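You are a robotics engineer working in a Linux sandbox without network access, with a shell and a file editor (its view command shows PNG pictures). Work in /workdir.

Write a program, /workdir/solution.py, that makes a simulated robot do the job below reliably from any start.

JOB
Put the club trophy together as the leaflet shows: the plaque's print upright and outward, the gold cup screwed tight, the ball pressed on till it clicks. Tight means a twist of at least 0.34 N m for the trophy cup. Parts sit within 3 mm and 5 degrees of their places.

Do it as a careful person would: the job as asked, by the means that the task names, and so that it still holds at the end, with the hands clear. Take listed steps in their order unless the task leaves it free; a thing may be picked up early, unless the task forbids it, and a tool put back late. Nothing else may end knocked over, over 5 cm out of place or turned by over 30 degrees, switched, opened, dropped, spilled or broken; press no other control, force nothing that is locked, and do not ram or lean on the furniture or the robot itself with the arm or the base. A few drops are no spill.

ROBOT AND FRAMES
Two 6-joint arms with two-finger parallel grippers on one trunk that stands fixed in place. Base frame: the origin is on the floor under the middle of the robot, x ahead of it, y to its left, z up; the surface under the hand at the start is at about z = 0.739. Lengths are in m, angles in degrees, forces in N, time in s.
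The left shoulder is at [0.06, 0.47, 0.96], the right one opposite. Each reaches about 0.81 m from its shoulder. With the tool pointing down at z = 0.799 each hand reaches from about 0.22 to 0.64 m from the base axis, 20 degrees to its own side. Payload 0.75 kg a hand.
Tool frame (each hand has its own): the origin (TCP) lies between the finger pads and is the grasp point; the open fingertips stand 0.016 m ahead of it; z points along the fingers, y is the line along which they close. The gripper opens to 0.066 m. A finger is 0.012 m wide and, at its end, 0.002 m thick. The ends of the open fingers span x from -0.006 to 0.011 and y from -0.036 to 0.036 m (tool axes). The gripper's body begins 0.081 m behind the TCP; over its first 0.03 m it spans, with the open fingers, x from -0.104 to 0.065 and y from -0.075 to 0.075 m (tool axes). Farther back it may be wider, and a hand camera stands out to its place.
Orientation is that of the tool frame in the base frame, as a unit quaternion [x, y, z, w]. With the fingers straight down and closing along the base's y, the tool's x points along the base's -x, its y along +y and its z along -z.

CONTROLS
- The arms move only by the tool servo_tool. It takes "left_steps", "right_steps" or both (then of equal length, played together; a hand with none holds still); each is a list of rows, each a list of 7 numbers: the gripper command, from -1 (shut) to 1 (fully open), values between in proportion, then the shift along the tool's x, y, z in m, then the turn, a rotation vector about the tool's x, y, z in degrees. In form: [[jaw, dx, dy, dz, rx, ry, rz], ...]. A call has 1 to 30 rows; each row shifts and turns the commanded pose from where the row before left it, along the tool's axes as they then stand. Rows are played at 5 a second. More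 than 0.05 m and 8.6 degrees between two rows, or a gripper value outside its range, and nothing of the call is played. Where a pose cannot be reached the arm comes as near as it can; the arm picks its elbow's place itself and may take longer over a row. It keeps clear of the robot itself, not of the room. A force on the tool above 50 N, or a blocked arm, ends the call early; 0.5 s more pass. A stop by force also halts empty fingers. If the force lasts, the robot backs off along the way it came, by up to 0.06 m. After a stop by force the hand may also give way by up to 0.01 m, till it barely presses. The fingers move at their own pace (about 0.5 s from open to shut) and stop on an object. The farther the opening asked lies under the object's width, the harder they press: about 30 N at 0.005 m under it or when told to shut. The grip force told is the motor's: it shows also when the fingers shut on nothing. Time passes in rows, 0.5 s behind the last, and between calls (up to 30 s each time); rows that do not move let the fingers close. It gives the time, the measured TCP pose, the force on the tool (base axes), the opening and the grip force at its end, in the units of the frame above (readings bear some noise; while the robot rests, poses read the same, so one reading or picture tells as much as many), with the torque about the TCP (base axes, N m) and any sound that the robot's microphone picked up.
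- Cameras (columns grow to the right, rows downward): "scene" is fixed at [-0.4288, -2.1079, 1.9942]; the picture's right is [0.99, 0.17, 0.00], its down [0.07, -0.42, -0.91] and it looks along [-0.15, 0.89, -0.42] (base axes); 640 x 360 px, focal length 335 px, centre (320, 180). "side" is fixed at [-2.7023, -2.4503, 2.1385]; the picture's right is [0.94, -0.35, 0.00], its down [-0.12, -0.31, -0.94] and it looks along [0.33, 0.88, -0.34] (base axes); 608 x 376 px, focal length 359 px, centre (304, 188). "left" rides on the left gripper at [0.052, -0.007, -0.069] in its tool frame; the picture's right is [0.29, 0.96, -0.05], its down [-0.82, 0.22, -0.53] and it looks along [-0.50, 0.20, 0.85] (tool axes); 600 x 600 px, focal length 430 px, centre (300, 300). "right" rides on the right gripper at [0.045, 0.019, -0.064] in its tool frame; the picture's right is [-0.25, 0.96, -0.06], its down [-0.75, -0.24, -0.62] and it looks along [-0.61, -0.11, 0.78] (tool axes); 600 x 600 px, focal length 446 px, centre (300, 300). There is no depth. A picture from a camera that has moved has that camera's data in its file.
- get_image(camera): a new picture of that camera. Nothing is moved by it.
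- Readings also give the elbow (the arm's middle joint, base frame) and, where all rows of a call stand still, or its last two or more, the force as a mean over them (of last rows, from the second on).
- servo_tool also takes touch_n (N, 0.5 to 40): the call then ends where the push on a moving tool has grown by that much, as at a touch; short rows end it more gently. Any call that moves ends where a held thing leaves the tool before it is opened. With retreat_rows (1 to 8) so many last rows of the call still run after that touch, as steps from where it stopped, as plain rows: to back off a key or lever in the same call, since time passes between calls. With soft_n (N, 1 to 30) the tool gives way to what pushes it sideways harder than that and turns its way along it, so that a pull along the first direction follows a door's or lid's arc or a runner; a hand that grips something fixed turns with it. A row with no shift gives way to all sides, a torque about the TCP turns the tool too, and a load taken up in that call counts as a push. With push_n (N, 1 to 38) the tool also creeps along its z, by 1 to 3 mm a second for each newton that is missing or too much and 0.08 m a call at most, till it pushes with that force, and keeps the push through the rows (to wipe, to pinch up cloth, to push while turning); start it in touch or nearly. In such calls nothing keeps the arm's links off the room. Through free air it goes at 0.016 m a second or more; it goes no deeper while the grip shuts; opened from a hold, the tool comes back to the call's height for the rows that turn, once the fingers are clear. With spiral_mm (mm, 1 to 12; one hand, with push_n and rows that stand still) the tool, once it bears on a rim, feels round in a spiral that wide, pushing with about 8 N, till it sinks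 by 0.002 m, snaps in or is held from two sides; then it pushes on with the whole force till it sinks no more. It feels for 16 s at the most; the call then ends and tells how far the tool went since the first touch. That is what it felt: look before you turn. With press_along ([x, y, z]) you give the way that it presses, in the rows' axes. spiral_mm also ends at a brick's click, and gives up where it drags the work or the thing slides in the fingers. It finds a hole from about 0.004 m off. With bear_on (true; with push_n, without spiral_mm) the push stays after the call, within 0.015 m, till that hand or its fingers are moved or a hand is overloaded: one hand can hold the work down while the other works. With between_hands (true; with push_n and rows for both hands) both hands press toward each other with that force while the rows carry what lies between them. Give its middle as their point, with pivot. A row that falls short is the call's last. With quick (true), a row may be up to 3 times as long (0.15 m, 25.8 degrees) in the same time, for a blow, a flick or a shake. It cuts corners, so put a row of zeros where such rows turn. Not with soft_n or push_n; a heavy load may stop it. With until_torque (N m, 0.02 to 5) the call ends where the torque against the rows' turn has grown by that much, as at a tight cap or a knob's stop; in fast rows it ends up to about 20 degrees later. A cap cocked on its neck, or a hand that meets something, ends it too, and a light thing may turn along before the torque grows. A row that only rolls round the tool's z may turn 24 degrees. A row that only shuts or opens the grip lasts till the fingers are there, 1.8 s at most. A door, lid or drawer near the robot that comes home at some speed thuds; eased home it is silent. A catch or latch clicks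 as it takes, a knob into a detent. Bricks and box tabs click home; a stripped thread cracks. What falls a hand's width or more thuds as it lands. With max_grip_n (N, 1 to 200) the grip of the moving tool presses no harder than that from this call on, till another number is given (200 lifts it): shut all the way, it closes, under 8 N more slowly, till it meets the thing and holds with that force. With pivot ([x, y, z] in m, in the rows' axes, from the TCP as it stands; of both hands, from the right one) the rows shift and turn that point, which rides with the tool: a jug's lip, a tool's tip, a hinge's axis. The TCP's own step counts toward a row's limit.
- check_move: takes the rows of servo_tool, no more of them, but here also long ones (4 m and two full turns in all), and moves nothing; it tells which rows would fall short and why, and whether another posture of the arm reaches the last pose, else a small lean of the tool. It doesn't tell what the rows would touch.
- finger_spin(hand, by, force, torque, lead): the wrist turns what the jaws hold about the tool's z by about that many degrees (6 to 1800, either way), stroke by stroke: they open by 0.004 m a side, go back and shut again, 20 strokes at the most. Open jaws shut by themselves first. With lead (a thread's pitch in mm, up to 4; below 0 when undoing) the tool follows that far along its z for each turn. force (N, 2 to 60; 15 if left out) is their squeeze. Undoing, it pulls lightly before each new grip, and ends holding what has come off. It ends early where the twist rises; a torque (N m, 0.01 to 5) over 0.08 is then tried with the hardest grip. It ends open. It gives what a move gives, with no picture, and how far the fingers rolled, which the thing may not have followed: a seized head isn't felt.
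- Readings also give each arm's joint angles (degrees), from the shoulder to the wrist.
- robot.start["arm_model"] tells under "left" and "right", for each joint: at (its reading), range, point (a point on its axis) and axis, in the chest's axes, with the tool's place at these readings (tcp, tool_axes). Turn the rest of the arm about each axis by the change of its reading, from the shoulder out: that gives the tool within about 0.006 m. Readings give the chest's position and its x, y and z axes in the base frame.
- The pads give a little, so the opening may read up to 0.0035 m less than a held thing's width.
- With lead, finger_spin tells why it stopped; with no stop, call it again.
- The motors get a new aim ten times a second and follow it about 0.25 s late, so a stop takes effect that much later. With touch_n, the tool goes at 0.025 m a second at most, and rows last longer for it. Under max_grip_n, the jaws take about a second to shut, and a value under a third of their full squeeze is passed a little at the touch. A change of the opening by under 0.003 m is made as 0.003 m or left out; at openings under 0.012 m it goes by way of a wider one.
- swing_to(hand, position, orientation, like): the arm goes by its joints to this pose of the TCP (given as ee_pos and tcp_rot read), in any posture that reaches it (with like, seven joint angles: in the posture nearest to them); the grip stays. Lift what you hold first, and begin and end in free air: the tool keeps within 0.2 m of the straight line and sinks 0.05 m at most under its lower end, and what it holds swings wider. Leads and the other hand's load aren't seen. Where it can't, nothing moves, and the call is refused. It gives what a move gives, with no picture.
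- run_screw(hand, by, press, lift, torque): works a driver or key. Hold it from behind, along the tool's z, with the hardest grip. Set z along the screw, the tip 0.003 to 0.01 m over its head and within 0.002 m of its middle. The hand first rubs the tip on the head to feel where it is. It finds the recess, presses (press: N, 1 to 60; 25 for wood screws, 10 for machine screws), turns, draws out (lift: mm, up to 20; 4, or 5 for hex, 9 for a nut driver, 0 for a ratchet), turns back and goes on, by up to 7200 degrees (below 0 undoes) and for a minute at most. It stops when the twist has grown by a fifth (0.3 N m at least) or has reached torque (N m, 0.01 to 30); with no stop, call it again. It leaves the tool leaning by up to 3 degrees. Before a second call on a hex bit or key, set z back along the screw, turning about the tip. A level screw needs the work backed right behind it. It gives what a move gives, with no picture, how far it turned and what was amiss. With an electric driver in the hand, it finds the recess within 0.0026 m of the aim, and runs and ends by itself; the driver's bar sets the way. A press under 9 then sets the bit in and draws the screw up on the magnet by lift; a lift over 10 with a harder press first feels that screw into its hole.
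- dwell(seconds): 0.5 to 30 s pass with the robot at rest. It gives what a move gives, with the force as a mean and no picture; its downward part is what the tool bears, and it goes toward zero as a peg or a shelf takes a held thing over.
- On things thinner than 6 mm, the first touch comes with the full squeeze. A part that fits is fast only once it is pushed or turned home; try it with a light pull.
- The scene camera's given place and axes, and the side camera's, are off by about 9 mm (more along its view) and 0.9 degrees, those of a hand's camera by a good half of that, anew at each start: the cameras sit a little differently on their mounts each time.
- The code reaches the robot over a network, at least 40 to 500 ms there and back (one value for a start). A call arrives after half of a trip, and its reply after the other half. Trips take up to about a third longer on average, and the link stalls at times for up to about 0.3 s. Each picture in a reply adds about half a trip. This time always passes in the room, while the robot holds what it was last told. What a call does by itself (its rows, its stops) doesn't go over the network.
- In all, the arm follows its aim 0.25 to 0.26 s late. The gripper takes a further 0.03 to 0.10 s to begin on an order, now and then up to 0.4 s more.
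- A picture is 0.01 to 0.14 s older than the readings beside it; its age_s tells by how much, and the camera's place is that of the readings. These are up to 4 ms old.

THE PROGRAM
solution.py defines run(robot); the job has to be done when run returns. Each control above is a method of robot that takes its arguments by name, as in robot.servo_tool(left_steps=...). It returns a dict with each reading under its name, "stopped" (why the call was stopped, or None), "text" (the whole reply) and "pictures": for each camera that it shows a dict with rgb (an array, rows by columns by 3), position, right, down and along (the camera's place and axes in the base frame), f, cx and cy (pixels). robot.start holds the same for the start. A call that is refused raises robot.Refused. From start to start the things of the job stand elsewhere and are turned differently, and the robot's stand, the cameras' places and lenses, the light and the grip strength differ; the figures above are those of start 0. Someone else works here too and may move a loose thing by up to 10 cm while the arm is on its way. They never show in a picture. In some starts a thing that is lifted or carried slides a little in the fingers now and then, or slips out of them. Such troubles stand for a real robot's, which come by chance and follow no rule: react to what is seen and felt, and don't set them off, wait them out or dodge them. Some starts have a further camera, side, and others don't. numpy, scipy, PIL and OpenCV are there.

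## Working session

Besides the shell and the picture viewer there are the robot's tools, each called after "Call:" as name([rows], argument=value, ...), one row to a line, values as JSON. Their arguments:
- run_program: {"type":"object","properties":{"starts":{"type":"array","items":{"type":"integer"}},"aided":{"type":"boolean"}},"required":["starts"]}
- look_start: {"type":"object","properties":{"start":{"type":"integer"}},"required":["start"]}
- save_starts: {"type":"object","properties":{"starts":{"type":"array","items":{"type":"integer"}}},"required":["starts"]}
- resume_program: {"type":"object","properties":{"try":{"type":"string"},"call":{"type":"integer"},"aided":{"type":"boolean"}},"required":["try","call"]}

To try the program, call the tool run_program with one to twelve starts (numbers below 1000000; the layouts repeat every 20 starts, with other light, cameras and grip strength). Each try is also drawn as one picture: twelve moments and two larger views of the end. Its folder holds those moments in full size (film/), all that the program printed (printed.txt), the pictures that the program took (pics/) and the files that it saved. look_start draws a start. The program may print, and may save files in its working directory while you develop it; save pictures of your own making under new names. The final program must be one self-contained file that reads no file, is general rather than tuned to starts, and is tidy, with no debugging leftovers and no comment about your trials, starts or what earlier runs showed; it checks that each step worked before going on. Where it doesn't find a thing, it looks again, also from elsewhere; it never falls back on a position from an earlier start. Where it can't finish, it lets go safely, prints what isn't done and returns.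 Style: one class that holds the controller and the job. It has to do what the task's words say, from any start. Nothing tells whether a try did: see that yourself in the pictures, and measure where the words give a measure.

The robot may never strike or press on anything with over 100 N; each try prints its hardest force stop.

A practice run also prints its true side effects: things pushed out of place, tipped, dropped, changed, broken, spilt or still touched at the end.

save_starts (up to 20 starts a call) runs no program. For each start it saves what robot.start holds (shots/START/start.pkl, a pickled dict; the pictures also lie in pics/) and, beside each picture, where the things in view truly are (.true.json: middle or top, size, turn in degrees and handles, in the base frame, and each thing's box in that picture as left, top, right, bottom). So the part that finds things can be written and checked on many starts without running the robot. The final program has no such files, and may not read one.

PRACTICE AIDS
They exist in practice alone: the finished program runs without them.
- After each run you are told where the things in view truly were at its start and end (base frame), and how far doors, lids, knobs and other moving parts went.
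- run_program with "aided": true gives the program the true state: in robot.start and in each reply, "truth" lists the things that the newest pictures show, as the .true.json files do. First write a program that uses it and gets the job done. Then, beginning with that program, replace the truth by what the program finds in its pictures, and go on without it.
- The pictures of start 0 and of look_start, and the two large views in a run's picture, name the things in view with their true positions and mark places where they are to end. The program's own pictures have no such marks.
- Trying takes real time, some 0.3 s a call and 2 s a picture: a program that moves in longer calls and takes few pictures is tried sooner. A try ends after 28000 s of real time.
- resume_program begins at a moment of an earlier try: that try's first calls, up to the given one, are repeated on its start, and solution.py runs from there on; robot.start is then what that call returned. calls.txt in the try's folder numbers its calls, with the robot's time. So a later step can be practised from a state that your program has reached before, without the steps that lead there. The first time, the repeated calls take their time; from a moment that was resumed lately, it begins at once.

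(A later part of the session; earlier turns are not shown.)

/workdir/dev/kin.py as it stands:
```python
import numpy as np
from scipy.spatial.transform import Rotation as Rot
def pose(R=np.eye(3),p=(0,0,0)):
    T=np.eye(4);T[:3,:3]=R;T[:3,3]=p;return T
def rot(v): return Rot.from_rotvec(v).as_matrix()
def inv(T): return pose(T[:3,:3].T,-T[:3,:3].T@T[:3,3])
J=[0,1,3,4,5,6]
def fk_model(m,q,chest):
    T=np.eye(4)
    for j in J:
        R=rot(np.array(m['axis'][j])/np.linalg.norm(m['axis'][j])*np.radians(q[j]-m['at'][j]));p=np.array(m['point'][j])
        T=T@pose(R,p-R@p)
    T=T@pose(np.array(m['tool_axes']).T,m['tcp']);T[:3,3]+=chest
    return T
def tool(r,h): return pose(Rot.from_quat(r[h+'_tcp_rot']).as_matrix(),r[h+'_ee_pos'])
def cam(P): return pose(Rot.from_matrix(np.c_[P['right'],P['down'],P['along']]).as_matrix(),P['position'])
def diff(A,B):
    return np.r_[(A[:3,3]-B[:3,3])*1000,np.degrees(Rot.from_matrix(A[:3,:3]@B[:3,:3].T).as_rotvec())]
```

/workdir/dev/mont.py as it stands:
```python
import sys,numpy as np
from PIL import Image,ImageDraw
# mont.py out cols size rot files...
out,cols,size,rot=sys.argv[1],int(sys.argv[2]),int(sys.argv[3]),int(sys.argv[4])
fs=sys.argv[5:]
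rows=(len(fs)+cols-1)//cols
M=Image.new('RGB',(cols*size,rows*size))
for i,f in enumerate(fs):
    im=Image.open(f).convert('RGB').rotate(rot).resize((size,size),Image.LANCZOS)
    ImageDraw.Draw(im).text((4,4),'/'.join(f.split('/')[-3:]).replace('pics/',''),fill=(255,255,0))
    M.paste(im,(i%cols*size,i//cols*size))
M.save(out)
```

```bash
cd /workdir; cat >> dev/kin.py <<'EOF'
def Rz(a): c,s=np.cos(a),np.sin(a); return np.array([[c,-s,0],[s,c,0],[0,0,1.]])
def Ry(a): c,s=np.cos(a),np.sin(a); return np.array([[c,0,s],[0,1.,0],[-s,0,c]])
def Rx(a): c,s=np.cos(a),np.sin(a); return np.array([[1.,0,0],[0,c,-s],[0,s,c]])
SG={'left':-1,'right':1}
def sh(h): return np.array([0.06,-0.47*SG[h],0.96])
LO=np.radians([-175,-104,2,-175,-105,-175]);HI=np.radians([175,70,178,175,126,175])
def fk(h,q):
    s=SG[h];A=Rz(s*q[0])@Ry(q[1]);B=A@Ry(q[2]);R=B@Rz(s*q[3])@Ry(q[4])@Rz(s*q[5])
    return pose(R,sh(h)+A@[0.06,0,0.3]+0.3*B[:,2]+0.1998*R[:,2])
def ik(h,T):
    s=SG[h];w=T[:3,3]-0.1998*T[:3,2]-sh(h);hd=np.arctan2(w[1],w[0]);r=np.hypot(w[0],w[1]);d=np.hypot(r,w[2])
    L1=np.hypot(.06,.3);L2=.3;o=np.arctan2(.06,.3)
    c=(d*d-L1*L1-L2*L2)/(2*L1*L2)
    if abs(c)>1: return None
    e=np.arccos(c);q1=np.arctan2(r,w[2])-np.arctan2(L2*np.sin(e),L1+L2*c)-o;q2=e+o
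    W=(Rz(hd)@Ry(q1+q2)).T@T[:3,:3]
    q=np.array([s*hd,q1,q2,s*np.arctan2(W[1,2],W[0,2]),np.arccos(np.clip(W[2,2],-1,1)),s*np.arctan2(W[2,1],-W[2,0])])
    return q if (q>LO).all() and (q<HI).all() else None
def rows(Ts,T0,jaw):
    out=[]
    for T in Ts:
        D=inv(T0)@T;T0=T
        out.append([jaw,*map(float,D[:3,3]),*map(float,np.degrees(Rot.from_matrix(D[:3,:3]).as_rotvec()))])
    return out
EOF
cat dev/kin.py > solution.py; cat >> solution.py <<'EOF'
np.set_printoptions(precision=2,suppress=True,linewidth=200)
def run(robot):
    s=robot.start;h='left'
    C=tool(s,h);print(np.degrees(ik(h,C)),s['left_joint angles'])
    def go(Ts,tag,jaw=1,**k):
        nonlocal C
        r=robot.servo_tool(left_steps=rows(Ts,C,jaw),**k);C=Ts[-1]
        M=tool(r,h)
        print(tag,r['t'],'meas-cmd',diff(M,C),'dq',np.degrees(ik(h,M)-ik(h,C)),'F',r['left_contact_force'],r['stopped'],r['left_finger_gap'])
        return M
    def sft(T,v): T=T.copy();T[:3,3]+=np.array(v)/1000;return T
    go([C],'zero');go([C],'zero')
    go([sft(C,[15*i,5*i,-15*i]) for i in range(1,11)],'move')
    for i in range(3): go([C],'zero')
    for ax in range(3):
        for sg in (1,-1):
            for i in range(6):
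                v=np.zeros(3);v[ax]=2*sg
                go([sft(C,v)],f'step{v}')
    # dither
    for rep in range(3):
        q=ik(h,C)
        go([fk(h,q+np.radians(a)*(-1)**(i+rep)*np.array([1,1,-1,2,2,2])) for i,a in enumerate(np.linspace(0.9,0,16))],'dither')
    for j in (0.5,0,-0.5,-1,1): go([C],'jaw',j)
    r=robot.dwell(seconds=3);print(diff(tool(r,h),C))
EOF
```

```text
(no output)
```

Call:
run_program(starts=[0,1], aided=true)

```text
start 0: the program ran to its end; ended at 55 s after 51 calls; force stops 0; side effects: none; picture: runs/004_start0/film.png
truly, at the start (base frame, m): trophy base middle [0.543, 0.0, 0.798], turned -161.0 degrees; model cue middle [0.555, -0.18, 0.826], turned -86.0 degrees; model cue middle [0.559, -0.233, 0.826], turned -86.0 degrees; trophy column middle [0.395, 0.108, 0.768], turned 140.0 degrees; marble disc middle [0.466, 0.137, 0.745], turned 81.0 degrees; plaque middle [0.427, -0.211, 0.768], turned -86.0 degrees; trophy cup middle [0.538, 0.235, 0.768], turned 8.0 degrees; ball finial middle [0.424, -0.089, 0.753], turned 99.0 degrees
truly, at the end (base frame, m): trophy base middle [0.543, 0.0, 0.798], turned -161.0 degrees; model cue middle [0.555, -0.18, 0.826], turned -86.0 degrees; model cue middle [0.559, -0.233, 0.826], turned -86.0 degrees; trophy column middle [0.395, 0.108, 0.768], turned 140.0 degrees; marble disc middle [0.466, 0.137, 0.745], turned 81.0 degrees; plaque middle [0.427, -0.211, 0.768], turned -86.0 degrees; trophy cup middle [0.538, 0.235, 0.768], turned 8.0 degrees; ball finial middle [0.424, -0.089, 0.753], turned 99.0 degrees; trophy leaflet middle [0.709, 0.254, 0.867], turned -87.0 degrees
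.5] None 0.0659
step[0. 0. 2.] 27.6 meas-cmd [-1.8   1.3  -5.7   0.23  0.69  0.  ] dq [-0.1   0.31  0.64  0.27 -0.28 -0.16] F [-3.4, 3.5, -2.1] None 0.0659
step[0. 0. 2.] 28.4 meas-cmd [-2.    1.   -6.5   0.34  0.69  0.  ] dq [-0.01  0.4   0.65  0.18 -0.31 -0.05] F [-3.5, 3.7, -1.9] None 0.0659
step[0. 0. 2.] 29.1 meas-cmd [-1.4   0.8  -6.6   0.34  0.69  0.  ] dq [-0.04  0.51  0.49  0.18 -0.26 -0.08] F [-3.4, 2.3, -2.3] None 0.0659
step[0. 0. 2.] 29.9 meas-cmd [-1.8   0.8  -7.8   0.46  0.8   0.  ] dq [-0.    0.61  0.57  0.17 -0.27 -0.04] F [-3.0, 2.1, -2.6] None 0.0659
step[ 0.  0. -2.] 30.7 meas-cmd [-1.8   0.8  -5.8   0.46  0.8   0.  ] dq [-0.    0.52  0.32  0.17  0.07 -0.04] F [-2.7, 2.8, -1.2] None 0.0659
step[ 0.  0. -2.] 31.5 meas-cmd [-1.5   0.6  -3.8   0.34  0.69  0.  ] dq [-0.01  0.39  0.14  0.18  0.22 -0.06] F [1.4, -1.1, 0.1] None 0.0659
step[ 0.  0. -2.] 32.3 meas-cmd [-0.6  -0.1  -1.8   0.11  0.46  0.  ] dq [-0.03  0.3  -0.12  0.21  0.24 -0.08] F [1.5, -0.4, 0.2] None 0.0659
step[ 0.  0. -2.] 33.0 meas-cmd [ 0.4  -1.   -0.1  -0.11  0.11  0.  ] dq [-0.01  0.2  -0.3   0.17  0.11 -0.05] F [2.9, -2.0, 2.2] None 0.0659
step[ 0.  0. -2.] 34.0 meas-cmd [ 0.8  -1.3   1.7  -0.23  0.    0.  ] dq [-0.02  0.1  -0.49  0.18  0.25 -0.06] F [2.4, -1.8, 1.6] None 0.0659
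step[ 0.  0. -2.] 34.8 meas-cmd [ 0.3  -1.1   1.7  -0.23  0.    0.  ] dq [ 0.   -0.   -0.33  0.18  0.19 -0.04] F [3.0, -1.7, 1.2] None 0.0659
dither 38.6 meas-cmd [-1.7  -1.2  -1.   -0.34  0.46  0.12] dq [ 0.01  0.04  0.14  0.58 -0.05 -0.02] F [-2.0, 1.2, -1.7] None 0.0659
dither 42.4 meas-cmd [-1.3   0.3  -0.1   0.    0.46  0.  ] dq [-0.05  0.01  0.    0.3   0.34 -0.13] F [-2.2, 1.8, -0.1] None 0.0659
dither 46.1 meas-cmd [-1.   -0.7  -1.1  -0.11  0.23  0.  ] dq [ 0.04  0.06  0.12  0.24 -0.08 -0.02] F [2.0, -1.5, 1.0] None 0.0659
jaw 47.1 meas-cmd [-0.8  -0.6  -1.1  -0.23  0.34  0.  ] dq [-0.05  0.09  0.07  0.41 -0.05 -0.15] F [-2.8, 1.8, -0.4] None 0.0499
jaw 47.9 meas-cmd [-0.6  -0.6  -1.2  -0.23  0.34  0.  ] dq [-0.07  0.12  0.04  0.41 -0.05 -0.17] F [1.6, -1.2, 2.2] None 0.0331
jaw 48.9 meas-cmd [-0.3  -0.6  -1.1  -0.23  0.23  0.  ] dq [-0.06  0.1   0.05  0.33 -0.13 -0.14] F [2.0, -0.6, 1.3] None 0.0172
jaw 49.9 meas-cmd [-0.6  -1.   -1.1  -0.34  0.34  0.  ] dq [-0.07  0.12  0.03  0.5  -0.1  -0.19] F [0.1, -0.9, 0.2] None 0.0
jaw 51.0 meas-cmd [-0.3  -1.   -1.1  -0.34  0.23  0.  ] dq [-0.06  0.1   0.05  0.42 -0.2  -0.16] F [3.6, -1.7, 0.3] None 0.0659
[-0.3  -1.   -1.1  -0.34  0.23  0.  ]

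start 1: the program crashed; ended at 4 s after 3 calls; force stops 0; side effects: none; picture: runs/004_start1/film.png
truly, at the start (base frame, m): trophy base middle [0.357, -0.201, 0.797], turned -112.0 degrees; model cue middle [0.433, -0.325, 0.827], turned -94.0 degrees; model cue middle [0.428, -0.383, 0.827], turned -94.0 degrees; trophy column middle [0.386, 0.24, 0.763], turned 86.0 degrees; marble disc middle [0.363, 0.141, 0.738], turned -35.0 degrees; plaque middle [0.301, -0.344, 0.763], turned -94.0 degrees; trophy cup middle [0.403, 0.001, 0.763], turned -138.0 degrees; ball finial middle [0.405, -0.498, 0.752], turned -44.0 degrees; wiring chart middle [0.617, -0.362, 0.859], turned 86.0 degrees; trophy leaflet middle [0.667, 0.069, 0.859], turned -94.0 degrees
truly, at the end (base frame, m): trophy base middle [0.357, -0.201, 0.797], turned -112.0 degrees; model cue middle [0.433, -0.325, 0.827], turned -94.0 degrees; model cue middle [0.428, -0.383, 0.827], turned -94.0 degrees; trophy column middle [0.386, 0.24, 0.763], turned 86.0 degrees; marble disc middle [0.363, 0.141, 0.738], turned -35.0 degrees; plaque middle [0.301, -0.344, 0.763], turned -94.0 degrees; trophy cup middle [0.403, 0.001, 0.763], turned -138.0 degrees; ball finial middle [0.405, -0.498, 0.752], turned -44.0 degrees; trophy leaflet middle [0.667, 0.069, 0.859], turned -94.0 degrees; wiring chart middle [0.617, -0.362, 0.859], turned 86.0 degrees
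[57.43 43.34 43.   -0.01 94.74 57.32] [57.4, 43.4, 0.0, 43.0, 0.0, 94.7, 57.3]
zero 0.8 meas-cmd [0. 0. 0. 0. 0. 0.] dq [0. 0. 0. 0. 0. 0.] F [-0.4, 0.8, -0.5] None 0.0659
zero 1.7 meas-cmd [0. 0. 0. 0. 0. 0.] dq [0. 0. 0. 0. 0. 0.] F [-1.0, 0.9, -0.9] None 0.0659
Traceback (most recent call last):
  File "solution.py", line 55, in run
    go([sft(C,[15*i,5*i,-15*i]) for i in range(1,11)],'move')
    ~~^^^^^^^^^^^^^^^^^^^^^^^^^^^^^^^^^^^^^^^^^^^^^^^^^^^^^^^
  File "solution.py", line 51, in go
    print(tag,r['t'],'meas-cmd',diff(M,C),'dq',np.degrees(ik(h,M)-ik(h,C)),'F',r['left_contact_force'],r['stopped'],r['left_finger_gap'])
                                                          ~~~~~~~^~~~~~~~
TypeError: unsupported operand type(s) for -: 'NoneType' and 'NoneType'
```

```bash
cd /workdir; head -32 runs/004_start0/printed.txt | sed 's/None 0.0659//; s/  */ /g'; ls -la --time-style=full-iso runs/004_start0 runs/004_start1 solution.py | cut -c30-
```

```text
[59.61 9. 73.56 -0.05 98.21 59.6 ] [59.6, 9.0, 0.0, 73.5, 0.0, 98.2, 59.6]
zero 0.8 meas-cmd [0. 0.1 0. 0. 0. 0. ] dq [-0.01 -0.02 0.02 -0. -0.01 -0.01] F [0.8, -0.5, 1.0] 
zero 1.6 meas-cmd [0. 0.1 0. 0. 0. 0. ] dq [-0.01 -0.02 0.02 -0. -0.01 -0.01] F [1.4, -1.4, 0.9] 
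move 4.1 meas-cmd [-2.3 -0.6 3.1 -0. 0.34 0. ] dq [ 0.14 -0.24 -0.22 0.23 0.73 0.09] F [-5.9, 4.2, -0.3] 
zero 4.9 meas-cmd [-1.8 -0.8 2.4 -0. 0.34 0. ] dq [ 0.12 -0.11 -0.3 0.23 0.67 0.07] F [-5.6, 4.0, -0.4] 
zero 5.7 meas-cmd [-1.8 -0.8 2.4 -0. 0.34 0. ] dq [ 0.12 -0.11 -0.3 0.23 0.67 0.07] F [-5.4, 3.4, -0.9] 
zero 6.5 meas-cmd [-1.8 -0.8 2.4 -0. 0.34 0. ] dq [ 0.12 -0.11 -0.3 0.23 0.67 0.07] F [-4.7, 3.4, -0.2] 
step[2. 0. 0.] 7.3 meas-cmd [-2.7 -0.3 2.1 -0.11 0.23 0. ] dq [ 0.14 -0.4 0.22 0.24 0.28 0.08] F [-5.5, 3.9, -0.7] 
step[2. 0. 0.] 8.1 meas-cmd [-2.7 -0.2 1.8 -0.11 0.23 0. ] dq [ 0.13 -0.4 0.28 0.24 0.22 0.07] F [-5.9, 4.5, 0.0] 
step[2. 0. 0.] 8.8 meas-cmd [-3.4 0.1 1.6 -0.11 0.11 0. ] dq [ 0.19 -0.59 0.63 0.17 -0.02 0.15] F [-5.1, 4.0, -0.8] 
step[2. 0. 0.] 9.6 meas-cmd [-3.6 -0.1 1.5 -0.23 0.11 0. ] dq [ 0.18 -0.64 0.73 0.26 -0.15 0.12] F [-5.9, 5.0, -0.8] 
step[2. 0. 0.] 10.4 meas-cmd [-2.8 -0.7 1.8 -0.34 0. 0. ] dq [ 0.17 -0.57 0.57 0.27 -0.21 0.11] F [-5.8, 3.8, -2.3] 
step[2. 0. 0.] 11.2 meas-cmd [-2.6 -1.5 0.8 -0.34 0. 0. ] dq [ 0.23 -0.4 0.48 0.28 -0.3 0.16] F [-6.0, 4.3, -0.2] 
step[-2. 0. 0.] 11.9 meas-cmd [-0.6 -1.5 0.8 -0.34 0. 0. ] dq [ 0.07 -0.09 -0.01 0.27 -0.12 0.01] F [-3.7, 3.8, -1.0] 
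step[-2. 0. 0.] 12.7 meas-cmd [ 1. -2. 0.8 -0.34 0. 0. ] dq [-0. 0.21 -0.5 0.27 0.07 -0.07] F [2.1, -1.4, 1.1] 
step[-2. 0. 0.] 13.5 meas-cmd [ 0.9 -1.1 -1.7 -0. 0.34 0. ] dq [-0.06 0.54 -0.53 0.22 0.26 -0.11] F [3.3, -2.5, 1.9] 
step[-2. 0. 0.] 14.3 meas-cmd [ 0.6 -1.2 -4.7 0.23 0.57 0. ] dq [-0.02 0.87 -0.47 0.2 0.19 -0.06] F [3.9, -3.4, 2.2] 
step[-2. 0. 0.] 15.1 meas-cmd [-0. -0.4 -7.4 0.57 0.92 0. ] dq [-0.03 1.16 -0.38 0.15 0.3 -0.06] F [5.7, -4.9, 1.1] 
step[-2. 0. 0.] 15.9 meas-cmd [ 0.7 0.7 -10. 0.57 1.15 0.01] dq [-0.25 1.38 -0.22 0.3 0.09 -0.32] F [5.4, -4.3, 1.2] 
step[0. 2. 0.] 16.6 meas-cmd [ 0.1 -1.3 -10.6 0.69 1.15 0. ] dq [ 0.03 1.62 -0.49 0.22 0.18 -0.03] F [6.0, -5.2, 0.0] 
step[0. 2. 0.] 17.4 meas-cmd [ -0.9 -2. -10.3 0.69 1.26 0.01] dq [ 0.14 1.61 -0.51 0.29 0.31 0.07] F [5.8, -6.0, 0.5] 
step[0. 2. 0.] 18.2 meas-cmd [-1. -2.1 -9.9 0.69 1.26 0.01] dq [ 0.16 1.58 -0.54 0.29 0.37 0.09] F [6.2, -6.4, 0.2] 
step[0. 2. 0.] 19.0 meas-cmd [ -0.5 -2.2 -10.6 0.69 1.26 0.01] dq [ 0.13 1.7 -0.59 0.28 0.3 0.06] F [6.0, -5.2, 0.0] 
step[0. 2. 0.] 19.8 meas-cmd [ 0.1 -1.8 -11.1 0.69 1.26 0.01] dq [ 0.05 1.77 -0.6 0.27 0.24 -0.02] F [6.6, -5.4, 0.4] 
step[0. 2. 0.] 20.5 meas-cmd [ -1.6 -1.8 -10.4 0.69 1.26 0.01] dq [ 0.19 1.48 -0.27 0.27 0.2 0.12] F [7.0, -4.6, 0.3] 
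step[ 0. -2. 0.] 21.3 meas-cmd [ -1.6 0.3 -10.4 0.69 1.26 0.01] dq [-0.02 1.23 0.13 0.27 0.05 -0.09] F [2.2, -1.5, -0.8] 
step[ 0. -2. 0.] 22.1 meas-cmd [ -2.3 1.5 -10.3 0.69 1.26 0.01] dq [-0.08 0.98 0.51 0.27 -0.08 -0.15] F [0.2, 0.5, -2.6] 
step[ 0. -2. 0.] 22.9 meas-cmd [-2.6 2. -9.9 0.57 1.15 0.01] dq [-0.11 0.75 0.8 0.29 -0.29 -0.19] F [-1.6, 1.4, -1.9] 
step[ 0. -2. 0.] 23.7 meas-cmd [-1.2 1.9 -6.9 0.34 0.8 0. ] dq [-0.19 0.52 0.55 0.25 -0.23 -0.26] F [-2.9, 3.1, -2.9] 
step[ 0. -2. 0.] 24.4 meas-cmd [-1.8 1.7 -5.8 0.23 0.69 0. ] dq [-0.13 0.28 0.7 0.27 -0.31 -0.2 ] F [-2.8, 2.8, -1.8] 
step[ 0. -2. 0.] 25.2 meas-cmd [-1.6 1.6 -3.7 0.11 0.46 0. ] dq [-0.11 0.04 0.66 0.21 -0.29 -0.17] F [-4.2, 3.4, -2.5] 
step[0. 0. 2.] 26.0 meas-cmd [-0.6 0.8 -3. -0. 0.34 0. ] dq [-0.12 0.14 0.37 0.23 -0.25 -0.18] F [-4.4, 4.5, -1.6] 
 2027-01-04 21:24:36.939140977 +0000 solution.py



096 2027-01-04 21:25:31.061053283 +0000 .
096 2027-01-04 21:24:51.221052051 +0000 ..
047 1970-01-01 00:00:00.000000000 +0000 calls.txt
096 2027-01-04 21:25:31.053053282 +0000 film
430 1970-01-01 00:00:00.000000000 +0000 film.png
096 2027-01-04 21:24:50.717926029 +0000 pics
017 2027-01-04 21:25:26.107512108 +0000 printed.txt
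267 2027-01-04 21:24:50.420576427 +0000 solution.py



96 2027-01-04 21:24:58.441052274 +0000 .
96 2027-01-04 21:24:51.221052051 +0000 ..
57 1970-01-01 00:00:00.000000000 +0000 calls.txt
96 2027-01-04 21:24:58.437052274 +0000 film
08 1970-01-01 00:00:00.000000000 +0000 film.png
96 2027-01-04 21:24:51.555221810 +0000 pics
00 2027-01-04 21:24:54.166399122 +0000 printed.txt
67 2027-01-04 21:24:51.225422336 +0000 solution.py
```

```bash
cd /workdir; cat dev/kin.py > solution.py; cat >> solution.py <<'EOF'
import pickle
def run(robot):
    s=robot.start;data=[]
    T={}
    for t in s['truth']: T.setdefault(t['name'],t)
    tz=T['trophy base']['foot_top_z'][0];bx=T['trophy base']['centre'][0]
    X={h:inv(tool(s,h))@cam(s['pictures'][h]) for h in SG}
    rng=np.random.default_rng(int(s['pictures']['left']['f']*10))
    last=[s]
    def swing(h,W):
        q=ik(h,W)
        if q is None: return False
        d=np.degrees(q)
        try: last[0]=robot.swing_to(hand=h,position=list(W[:3,3]),orientation=list(Rot.from_matrix(W[:3,:3]).as_quat()),like=[d[0],d[1],0,*d[2:]])
        except robot.Refused as e: return False
        return True
    def snap(h,tag):
        r=robot.get_image(camera=h);data.append(dict(hand=h,tag=tag,pic=r['pictures'][h],read={k:v for k,v in last[0].items() if k not in('pictures','truth')},truth=r['truth']))
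    D=np.diag([-1.,1,-1])
    def park(h): swing(h,pose(D,[0.3,-0.4*SG[h],1.08]))
    def view(h,name,n,dist,zmin):
        c=np.array(T[name]['centre']);k=0
        for _ in range(400):
            R=Rz(rng.uniform(-1.6,1.6))@Ry(-rng.uniform(-0.3,0.6))@D
            W=pose(R);Cc=W@X[h]
            W[:3,3]=c-rng.uniform(*dist)*Cc[:3,:3]@[0,-0.15,1]-Cc[:3,3]
            if W[2,3]<tz+zmin or W[0,3]>max(bx,c[0])+0.02 or W[0,3]<0.17: continue
            if any(np.hypot(*(W[:2,3]-t['centre'][:2]))<0.13 and W[2,3]<t['foot_top_z'][1]+0.04 for t in s['truth'] if t['size'][0]<0.2): continue
            up=W.copy();up[2,3]=max(W[2,3],tz+0.28)
            if ik(h,W) is None or ik(h,up) is None: continue
            if not swing(h,up): continue
            if up[2,3]>W[2,3]: swing(h,W)
            snap(h,name);k+=1
            if up[2,3]>W[2,3]: swing(h,up)
            if k==n: break
    for h in SG:
        W=tool(s,h);W[2,3]=1.08;W[0,3]-=0.05;W[1,3]-=0.05*SG[h];swing(h,W);park(h)
    for h in SG:
        for j in (1,0.5,0,-0.5,-1,1):
            last[0]=robot.servo_tool(**{h+'_steps':[[j,0,0,0,0,0,0]]*2});snap(h,'jaw')
        view(h,'trophy base',5,(0.18,0.35),0.12)
        for n in (['trophy column','marble disc','trophy cup'] if h=='left' else ['plaque','ball finial','model cue']):
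            if n in T: view(h,n,3,(0.22,0.3) if n=='model cue' else (0.13,0.24),0.06)
        park(h)
    swing('left',pose(D,[0.28,0.12,1.05]))
    swing('right',pose(Rz(1.5)@Ry(-1.0)@D,[0.28,-0.15,1.17]));snap('right','hand')
    swing('left',pose(Rz(-1.57)@D,[0.28,0.12,1.05]));snap('right','hand')
    swing('left',pose(Rz(1.57)@D,[0.28,0.12,1.05]));snap('right','hand')
    pickle.dump(data,open('data.pkl','wb'))
EOF
```

```text
(no output)
```

Call:
run_program(starts=[0,1,2,3,6,14], aided=true)

```text
start 0: the program ran to its end; ended at 150 s after 149 calls; force stops 0; side effects: none; picture: runs/005_start0/film.png
truly, at the start (base frame, m): trophy base middle [0.543, 0.0, 0.798], turned -161.0 degrees; model cue middle [0.555, -0.18, 0.826], turned -86.0 degrees; model cue middle [0.559, -0.233, 0.826], turned -86.0 degrees; trophy column middle [0.395, 0.108, 0.768], turned 140.0 degrees; marble disc middle [0.466, 0.137, 0.745], turned 81.0 degrees; plaque middle [0.427, -0.211, 0.768], turned -86.0 degrees; trophy cup middle [0.538, 0.235, 0.768], turned 8.0 degrees; ball finial middle [0.424, -0.089, 0.753], turned 99.0 degrees
truly, at the end (base frame, m): trophy base middle [0.543, 0.0, 0.798], turned -161.0 degrees; model cue middle [0.555, -0.18, 0.826], turned -86.0 degrees; model cue middle [0.559, -0.233, 0.826], turned -86.0 degrees; trophy column middle [0.395, 0.108, 0.768], turned 140.0 degrees; marble disc middle [0.466, 0.137, 0.745], turned 81.0 degrees; plaque middle [0.427, -0.211, 0.768], turned -86.0 degrees; trophy cup middle [0.538, 0.235, 0.768], turned 8.0 degrees

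start 1: the program ran to its end; ended at 168 s after 147 calls; force stops 0; side effects: none; picture: runs/005_start1/film.png
truly, at the start (base frame, m): trophy base middle [0.357, -0.201, 0.797], turned -112.0 degrees; model cue middle [0.433, -0.325, 0.827], turned -94.0 degrees; model cue middle [0.428, -0.383, 0.827], turned -94.0 degrees; trophy column middle [0.386, 0.24, 0.763], turned 86.0 degrees; marble disc middle [0.363, 0.141, 0.738], turned -35.0 degrees; plaque middle [0.301, -0.344, 0.763], turned -94.0 degrees; trophy cup middle [0.403, 0.001, 0.763], turned -138.0 degrees; ball finial middle [0.405, -0.498, 0.752], turned -44.0 degrees; wiring chart middle [0.617, -0.362, 0.859], turned 86.0 degrees; trophy leaflet middle [0.667, 0.069, 0.859], turned -94.0 degrees
truly, at the end (base frame, m): trophy base middle [0.357, -0.201, 0.797], turned -112.0 degrees; model cue middle [0.433, -0.325, 0.827], turned -94.0 degrees; model cue middle [0.428, -0.383, 0.827], turned -94.0 degrees; trophy column middle [0.386, 0.24, 0.763], turned 86.0 degrees; marble disc middle [0.363, 0.141, 0.738], turned -35.0 degrees; plaque middle [0.301, -0.344, 0.763], turned -94.0 degrees; trophy cup middle [0.403, 0.001, 0.763], turned -138.0 degrees; ball finial middle [0.405, -0.498, 0.752], turned -44.0 degrees; trophy leaflet middle [0.667, 0.069, 0.859], turned -94.0 degrees

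start 2: the program ran to its end; ended at 148 s after 141 calls; force stops 0; side effects: none; picture: runs/005_start2/film.png
truly, at the start (base frame, m): trophy base middle [0.458, 0.028, 0.805], turned 176.0 degrees; model cue middle [0.505, -0.126, 0.836], turned -85.0 degrees; model cue middle [0.51, -0.185, 0.836], turned -85.0 degrees; trophy column middle [0.323, 0.04, 0.772], turned -84.0 degrees; marble disc middle [0.48, 0.216, 0.746], turned -178.0 degrees; plaque middle [0.378, -0.165, 0.772], turned -85.0 degrees; trophy cup middle [0.33, 0.298, 0.772], turned 8.0 degrees; ball finial middle [0.322, -0.105, 0.76], turned 125.0 degrees; trophy leaflet middle [0.66, 0.315, 0.863], turned -85.0 degrees; wiring chart middle [0.693, -0.135, 0.863], turned 95.0 degrees
truly, at the end (base frame, m): trophy base middle [0.458, 0.028, 0.805], turned 176.0 degrees; model cue middle [0.505, -0.126, 0.836], turned -85.0 degrees; model cue middle [0.51, -0.185, 0.836], turned -85.0 degrees; trophy column middle [0.323, 0.04, 0.772], turned -84.0 degrees; marble disc middle [0.48, 0.216, 0.746], turned -178.0 degrees; plaque middle [0.378, -0.165, 0.772], turned -85.0 degrees; trophy cup middle [0.33, 0.298, 0.772], turned 8.0 degrees; ball finial middle [0.322, -0.105, 0.76], turned 125.0 degrees

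start 3: the program ran to its end; ended at 173 s after 149 calls; force stops 0; side effects: none; picture: runs/005_start3/film.png
truly, at the start (base frame, m): trophy base middle [0.353, 0.09, 0.795], turned 13.0 degrees; model cue middle [0.411, -0.259, 0.824], turned -85.0 degrees; model cue middle [0.415, -0.313, 0.824], turned -85.0 degrees; trophy column middle [0.306, -0.186, 0.764], turned -160.0 degrees; marble disc middle [0.259, 0.184, 0.74], turned -132.0 degrees; plaque middle [0.283, -0.295, 0.764], turned -85.0 degrees; trophy cup middle [0.329, -0.048, 0.764], turned 8.0 degrees; ball finial middle [0.334, -0.402, 0.754], turned -35.0 degrees; trophy leaflet middle [0.55, 0.187, 0.861], turned -77.0 degrees; wiring chart middle [0.598, -0.262, 0.861], turned 95.0 degrees
truly, at the end (base frame, m): trophy base middle [0.353, 0.09, 0.795], turned 13.0 degrees; model cue middle [0.411, -0.259, 0.824], turned -85.0 degrees; model cue middle [0.415, -0.313, 0.824], turned -85.0 degrees; trophy column middle [0.306, -0.186, 0.764], turned -160.0 degrees; marble disc middle [0.259, 0.184, 0.74], turned -132.0 degrees; plaque middle [0.283, -0.295, 0.764], turned -85.0 degrees; trophy cup middle [0.329, -0.048, 0.764], turned 8.0 degrees; ball finial middle [0.334, -0.402, 0.754], turned -35.0 degrees; trophy leaflet middle [0.55, 0.187, 0.861], turned -77.0 degrees

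start 6: the program ran to its end; ended at 193 s after 147 calls; force stops 0; side effects: none; picture: runs/005_start6/film.png
truly, at the start (base frame, m): trophy base middle [0.365, -0.009, 0.801], turned 13.0 degrees; model cue middle [0.398, -0.183, 0.831], turned -94.0 degrees; model cue middle [0.394, -0.24, 0.831], turned -94.0 degrees; trophy column middle [0.362, 0.287, 0.769], turned 54.0 degrees; marble disc middle [0.234, 0.086, 0.744], turned -3.0 degrees; plaque middle [0.266, -0.202, 0.769], turned -94.0 degrees; trophy cup middle [0.249, 0.202, 0.769], turned 119.0 degrees; ball finial middle [0.223, -0.164, 0.758], turned 82.0 degrees; trophy leaflet middle [0.626, 0.228, 0.873], turned -95.0 degrees; wiring chart middle [0.582, -0.217, 0.873], turned 86.0 degrees
truly, at the end (base frame, m): trophy base middle [0.365, -0.009, 0.801], turned 13.0 degrees; model cue middle [0.398, -0.183, 0.831], turned -94.0 degrees; model cue middle [0.394, -0.24, 0.831], turned -94.0 degrees; trophy column middle [0.362, 0.287, 0.769], turned 54.0 degrees; marble disc middle [0.234, 0.086, 0.744], turned -3.0 degrees; plaque middle [0.266, -0.202, 0.769], turned -94.0 degrees; trophy cup middle [0.249, 0.202, 0.769], turned 119.0 degrees; ball finial middle [0.223, -0.164, 0.758], turned 82.0 degrees; trophy leaflet middle [0.626, 0.228, 0.873], turned -95.0 degrees

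start 14: the program ran to its end; ended at 175 s after 149 calls; force stops 0; side effects: none; picture: runs/005_start14/film.png
truly, at the start (base frame, m): trophy base middle [0.362, -0.022, 0.801], turned 15.0 degrees; model cue middle [0.421, -0.255, 0.828], turned -91.0 degrees; model cue middle [0.421, -0.308, 0.828], turned -91.0 degrees; trophy column middle [0.242, 0.314, 0.771], turned 77.0 degrees; marble disc middle [0.424, 0.226, 0.747], turned -100.0 degrees; plaque middle [0.291, -0.276, 0.771], turned -91.0 degrees; trophy cup middle [0.407, 0.096, 0.771], turned 137.0 degrees; ball finial middle [0.379, -0.294, 0.76], turned 24.0 degrees; trophy leaflet middle [0.62, 0.146, 0.868], turned -91.0 degrees; wiring chart middle [0.607, -0.275, 0.868], turned 89.0 degrees
truly, at the end (base frame, m): trophy base middle [0.362, -0.022, 0.801], turned 15.0 degrees; model cue middle [0.421, -0.255, 0.828], turned -91.0 degrees; model cue middle [0.421, -0.308, 0.828], turned -91.0 degrees; trophy column middle [0.242, 0.314, 0.771], turned 77.0 degrees; marble disc middle [0.424, 0.226, 0.747], turned -100.0 degrees; trophy cup middle [0.407, 0.096, 0.771], turned 137.0 degrees; trophy leaflet middle [0.62, 0.146, 0.868], turned -91.0 degrees
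```

```bash
cd /workdir; ls runs/005_start0; df -h /workdir | tail -1; du -sh runs; python3 dev/mont.py /tmp/a.png 4 480 180 $(ls runs/005_start2/pics/*.png | tail -3) $(ls runs/005_start2/pics/*left.png | sed -n '2p;4p;6p') $(ls runs/005_start2/pics/*right.png | sed -n '2p;6p')
```

```text
calls.txt
data.pkl
film
film.png
pics
printed.txt
solution.py
/dev/vda        252G  2.0G   80G   3% /
444M	runs
```

View /tmp/a.png

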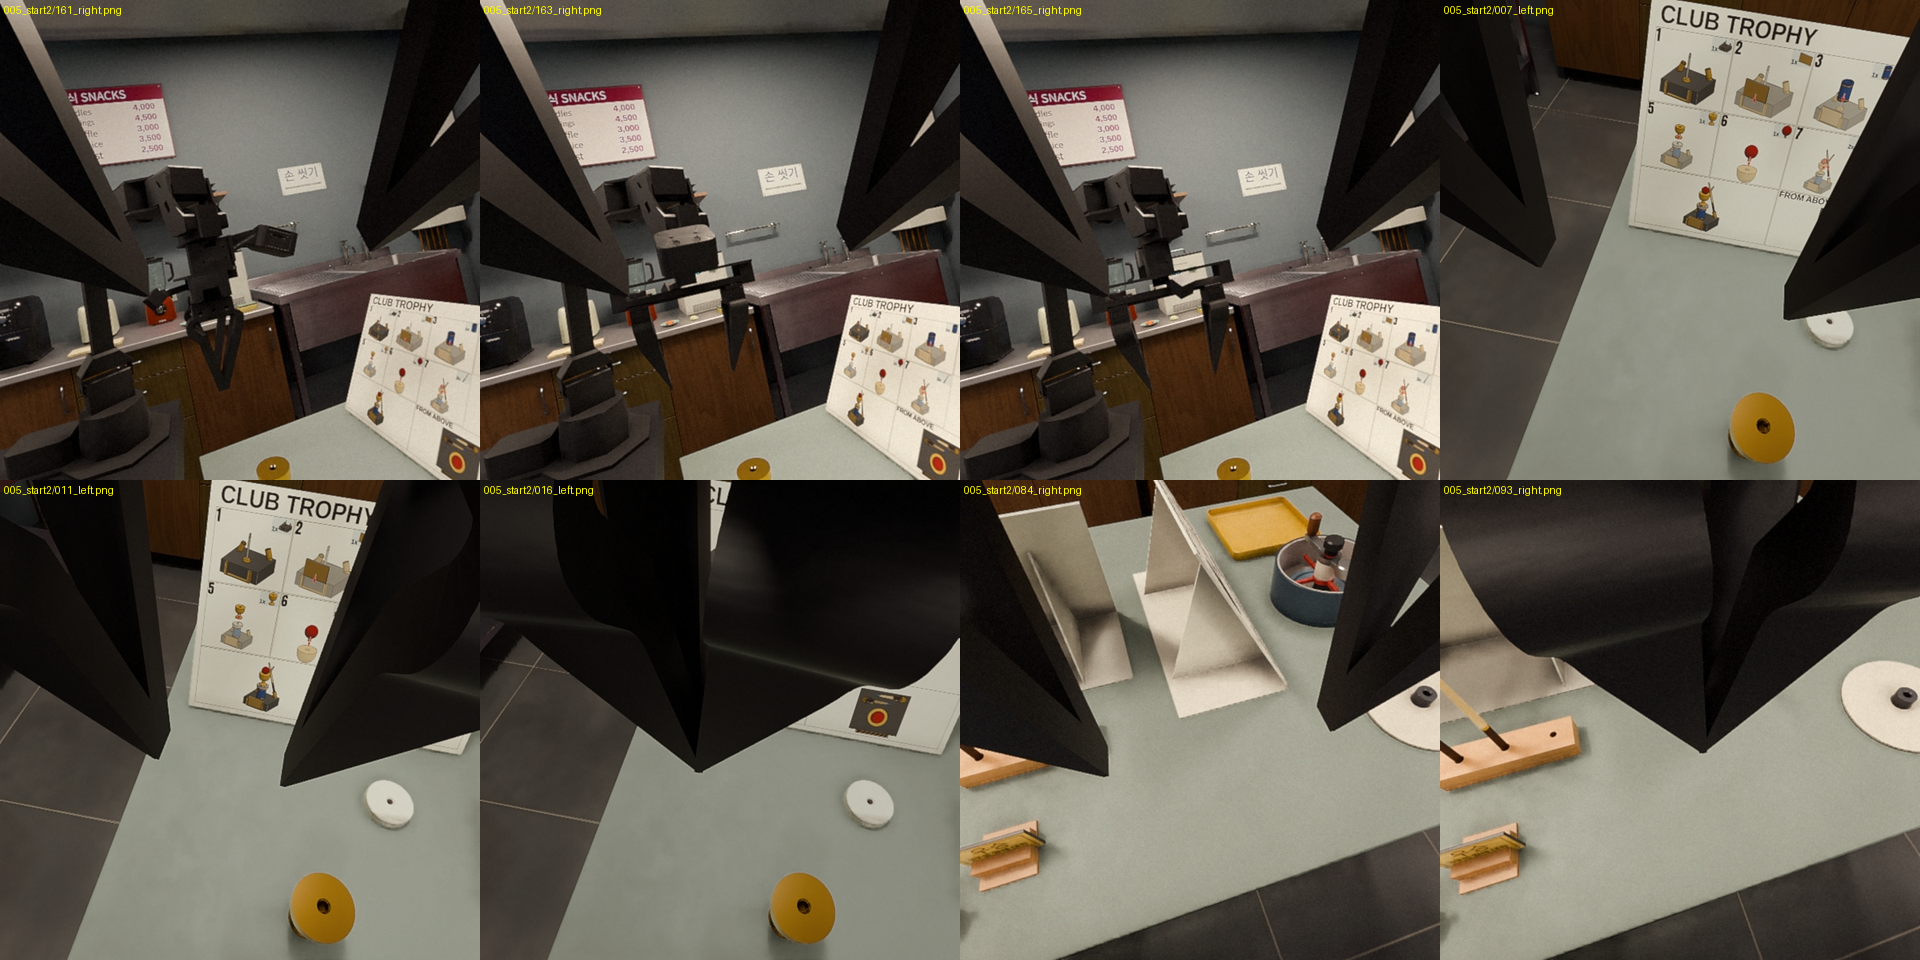

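```bash
cd /workdir; cat > dev/ds.py <<'EOF'
import pickle,glob,json,numpy as np,sys
sys.path.insert(0,'/workdir/dev')
from kin import *
def truth(s):
    T={}
    for c in ('scene','left','right'):
        n=0
        for t in json.load(open(f'/workdir/shots/{s}/pics/000_{c}.true.json'))['things']:
            k=t['name'].split()[-1]
            if k=='cue': k='cue%d'%n;n+=1
            if k=='finial':k='ball'
            T.setdefault(k,t)
    return T
def load(s): return pickle.load(open(f'/workdir/runs/005_start{s}/data.pkl','rb'))
def proj(P,C,X):
    Y=(np.atleast_2d(X)-C[:3,3])@C[:3,:3];return Y[:,:2]/Y[:,2:]*P['f']+300
EOF
python3 -c "
import sys;sys.path.insert(0,'dev')
from ds import *
from PIL import Image
L=[]
for s in (0,1,2,3,6,14):
    T=truth(s)
    for d in load(s):
        if d['tag']=='trophy base':
            C=cam(d['pic']);c=np.array(T['base']['centre'])-[0,0,.02];dist=np.linalg.norm(C[:3,3]-c);u,v=proj(d['pic'],C,c)[0];r=d['pic']['f']*0.1/dist
            L.append((dist,Image.fromarray(d['pic']['rgb']).crop((u-r,v-r,u+r,v+r)).rotate(180).resize((640,640),Image.BICUBIC)))
L.sort(key=lambda a:a[0])
M=Image.new('RGB',(1920,1280))
for i in range(6): M.paste(L[i][1],(i%3*640,i//3*640))
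M.save('/tmp/a.png')
a=Image.open('runs/002_start0/pics/015_left.png').rotate(180)
M=Image.new('RGB',(1920,640))
for i,b in enumerate([(140,370,230,460),(290,430,380,520),(220,220,430,430)]): M.paste(a.crop(b).resize((640,640),Image.BICUBIC),(i*640,0))
M.save('/tmp/b.png')
"
```

```text
(no output)
```

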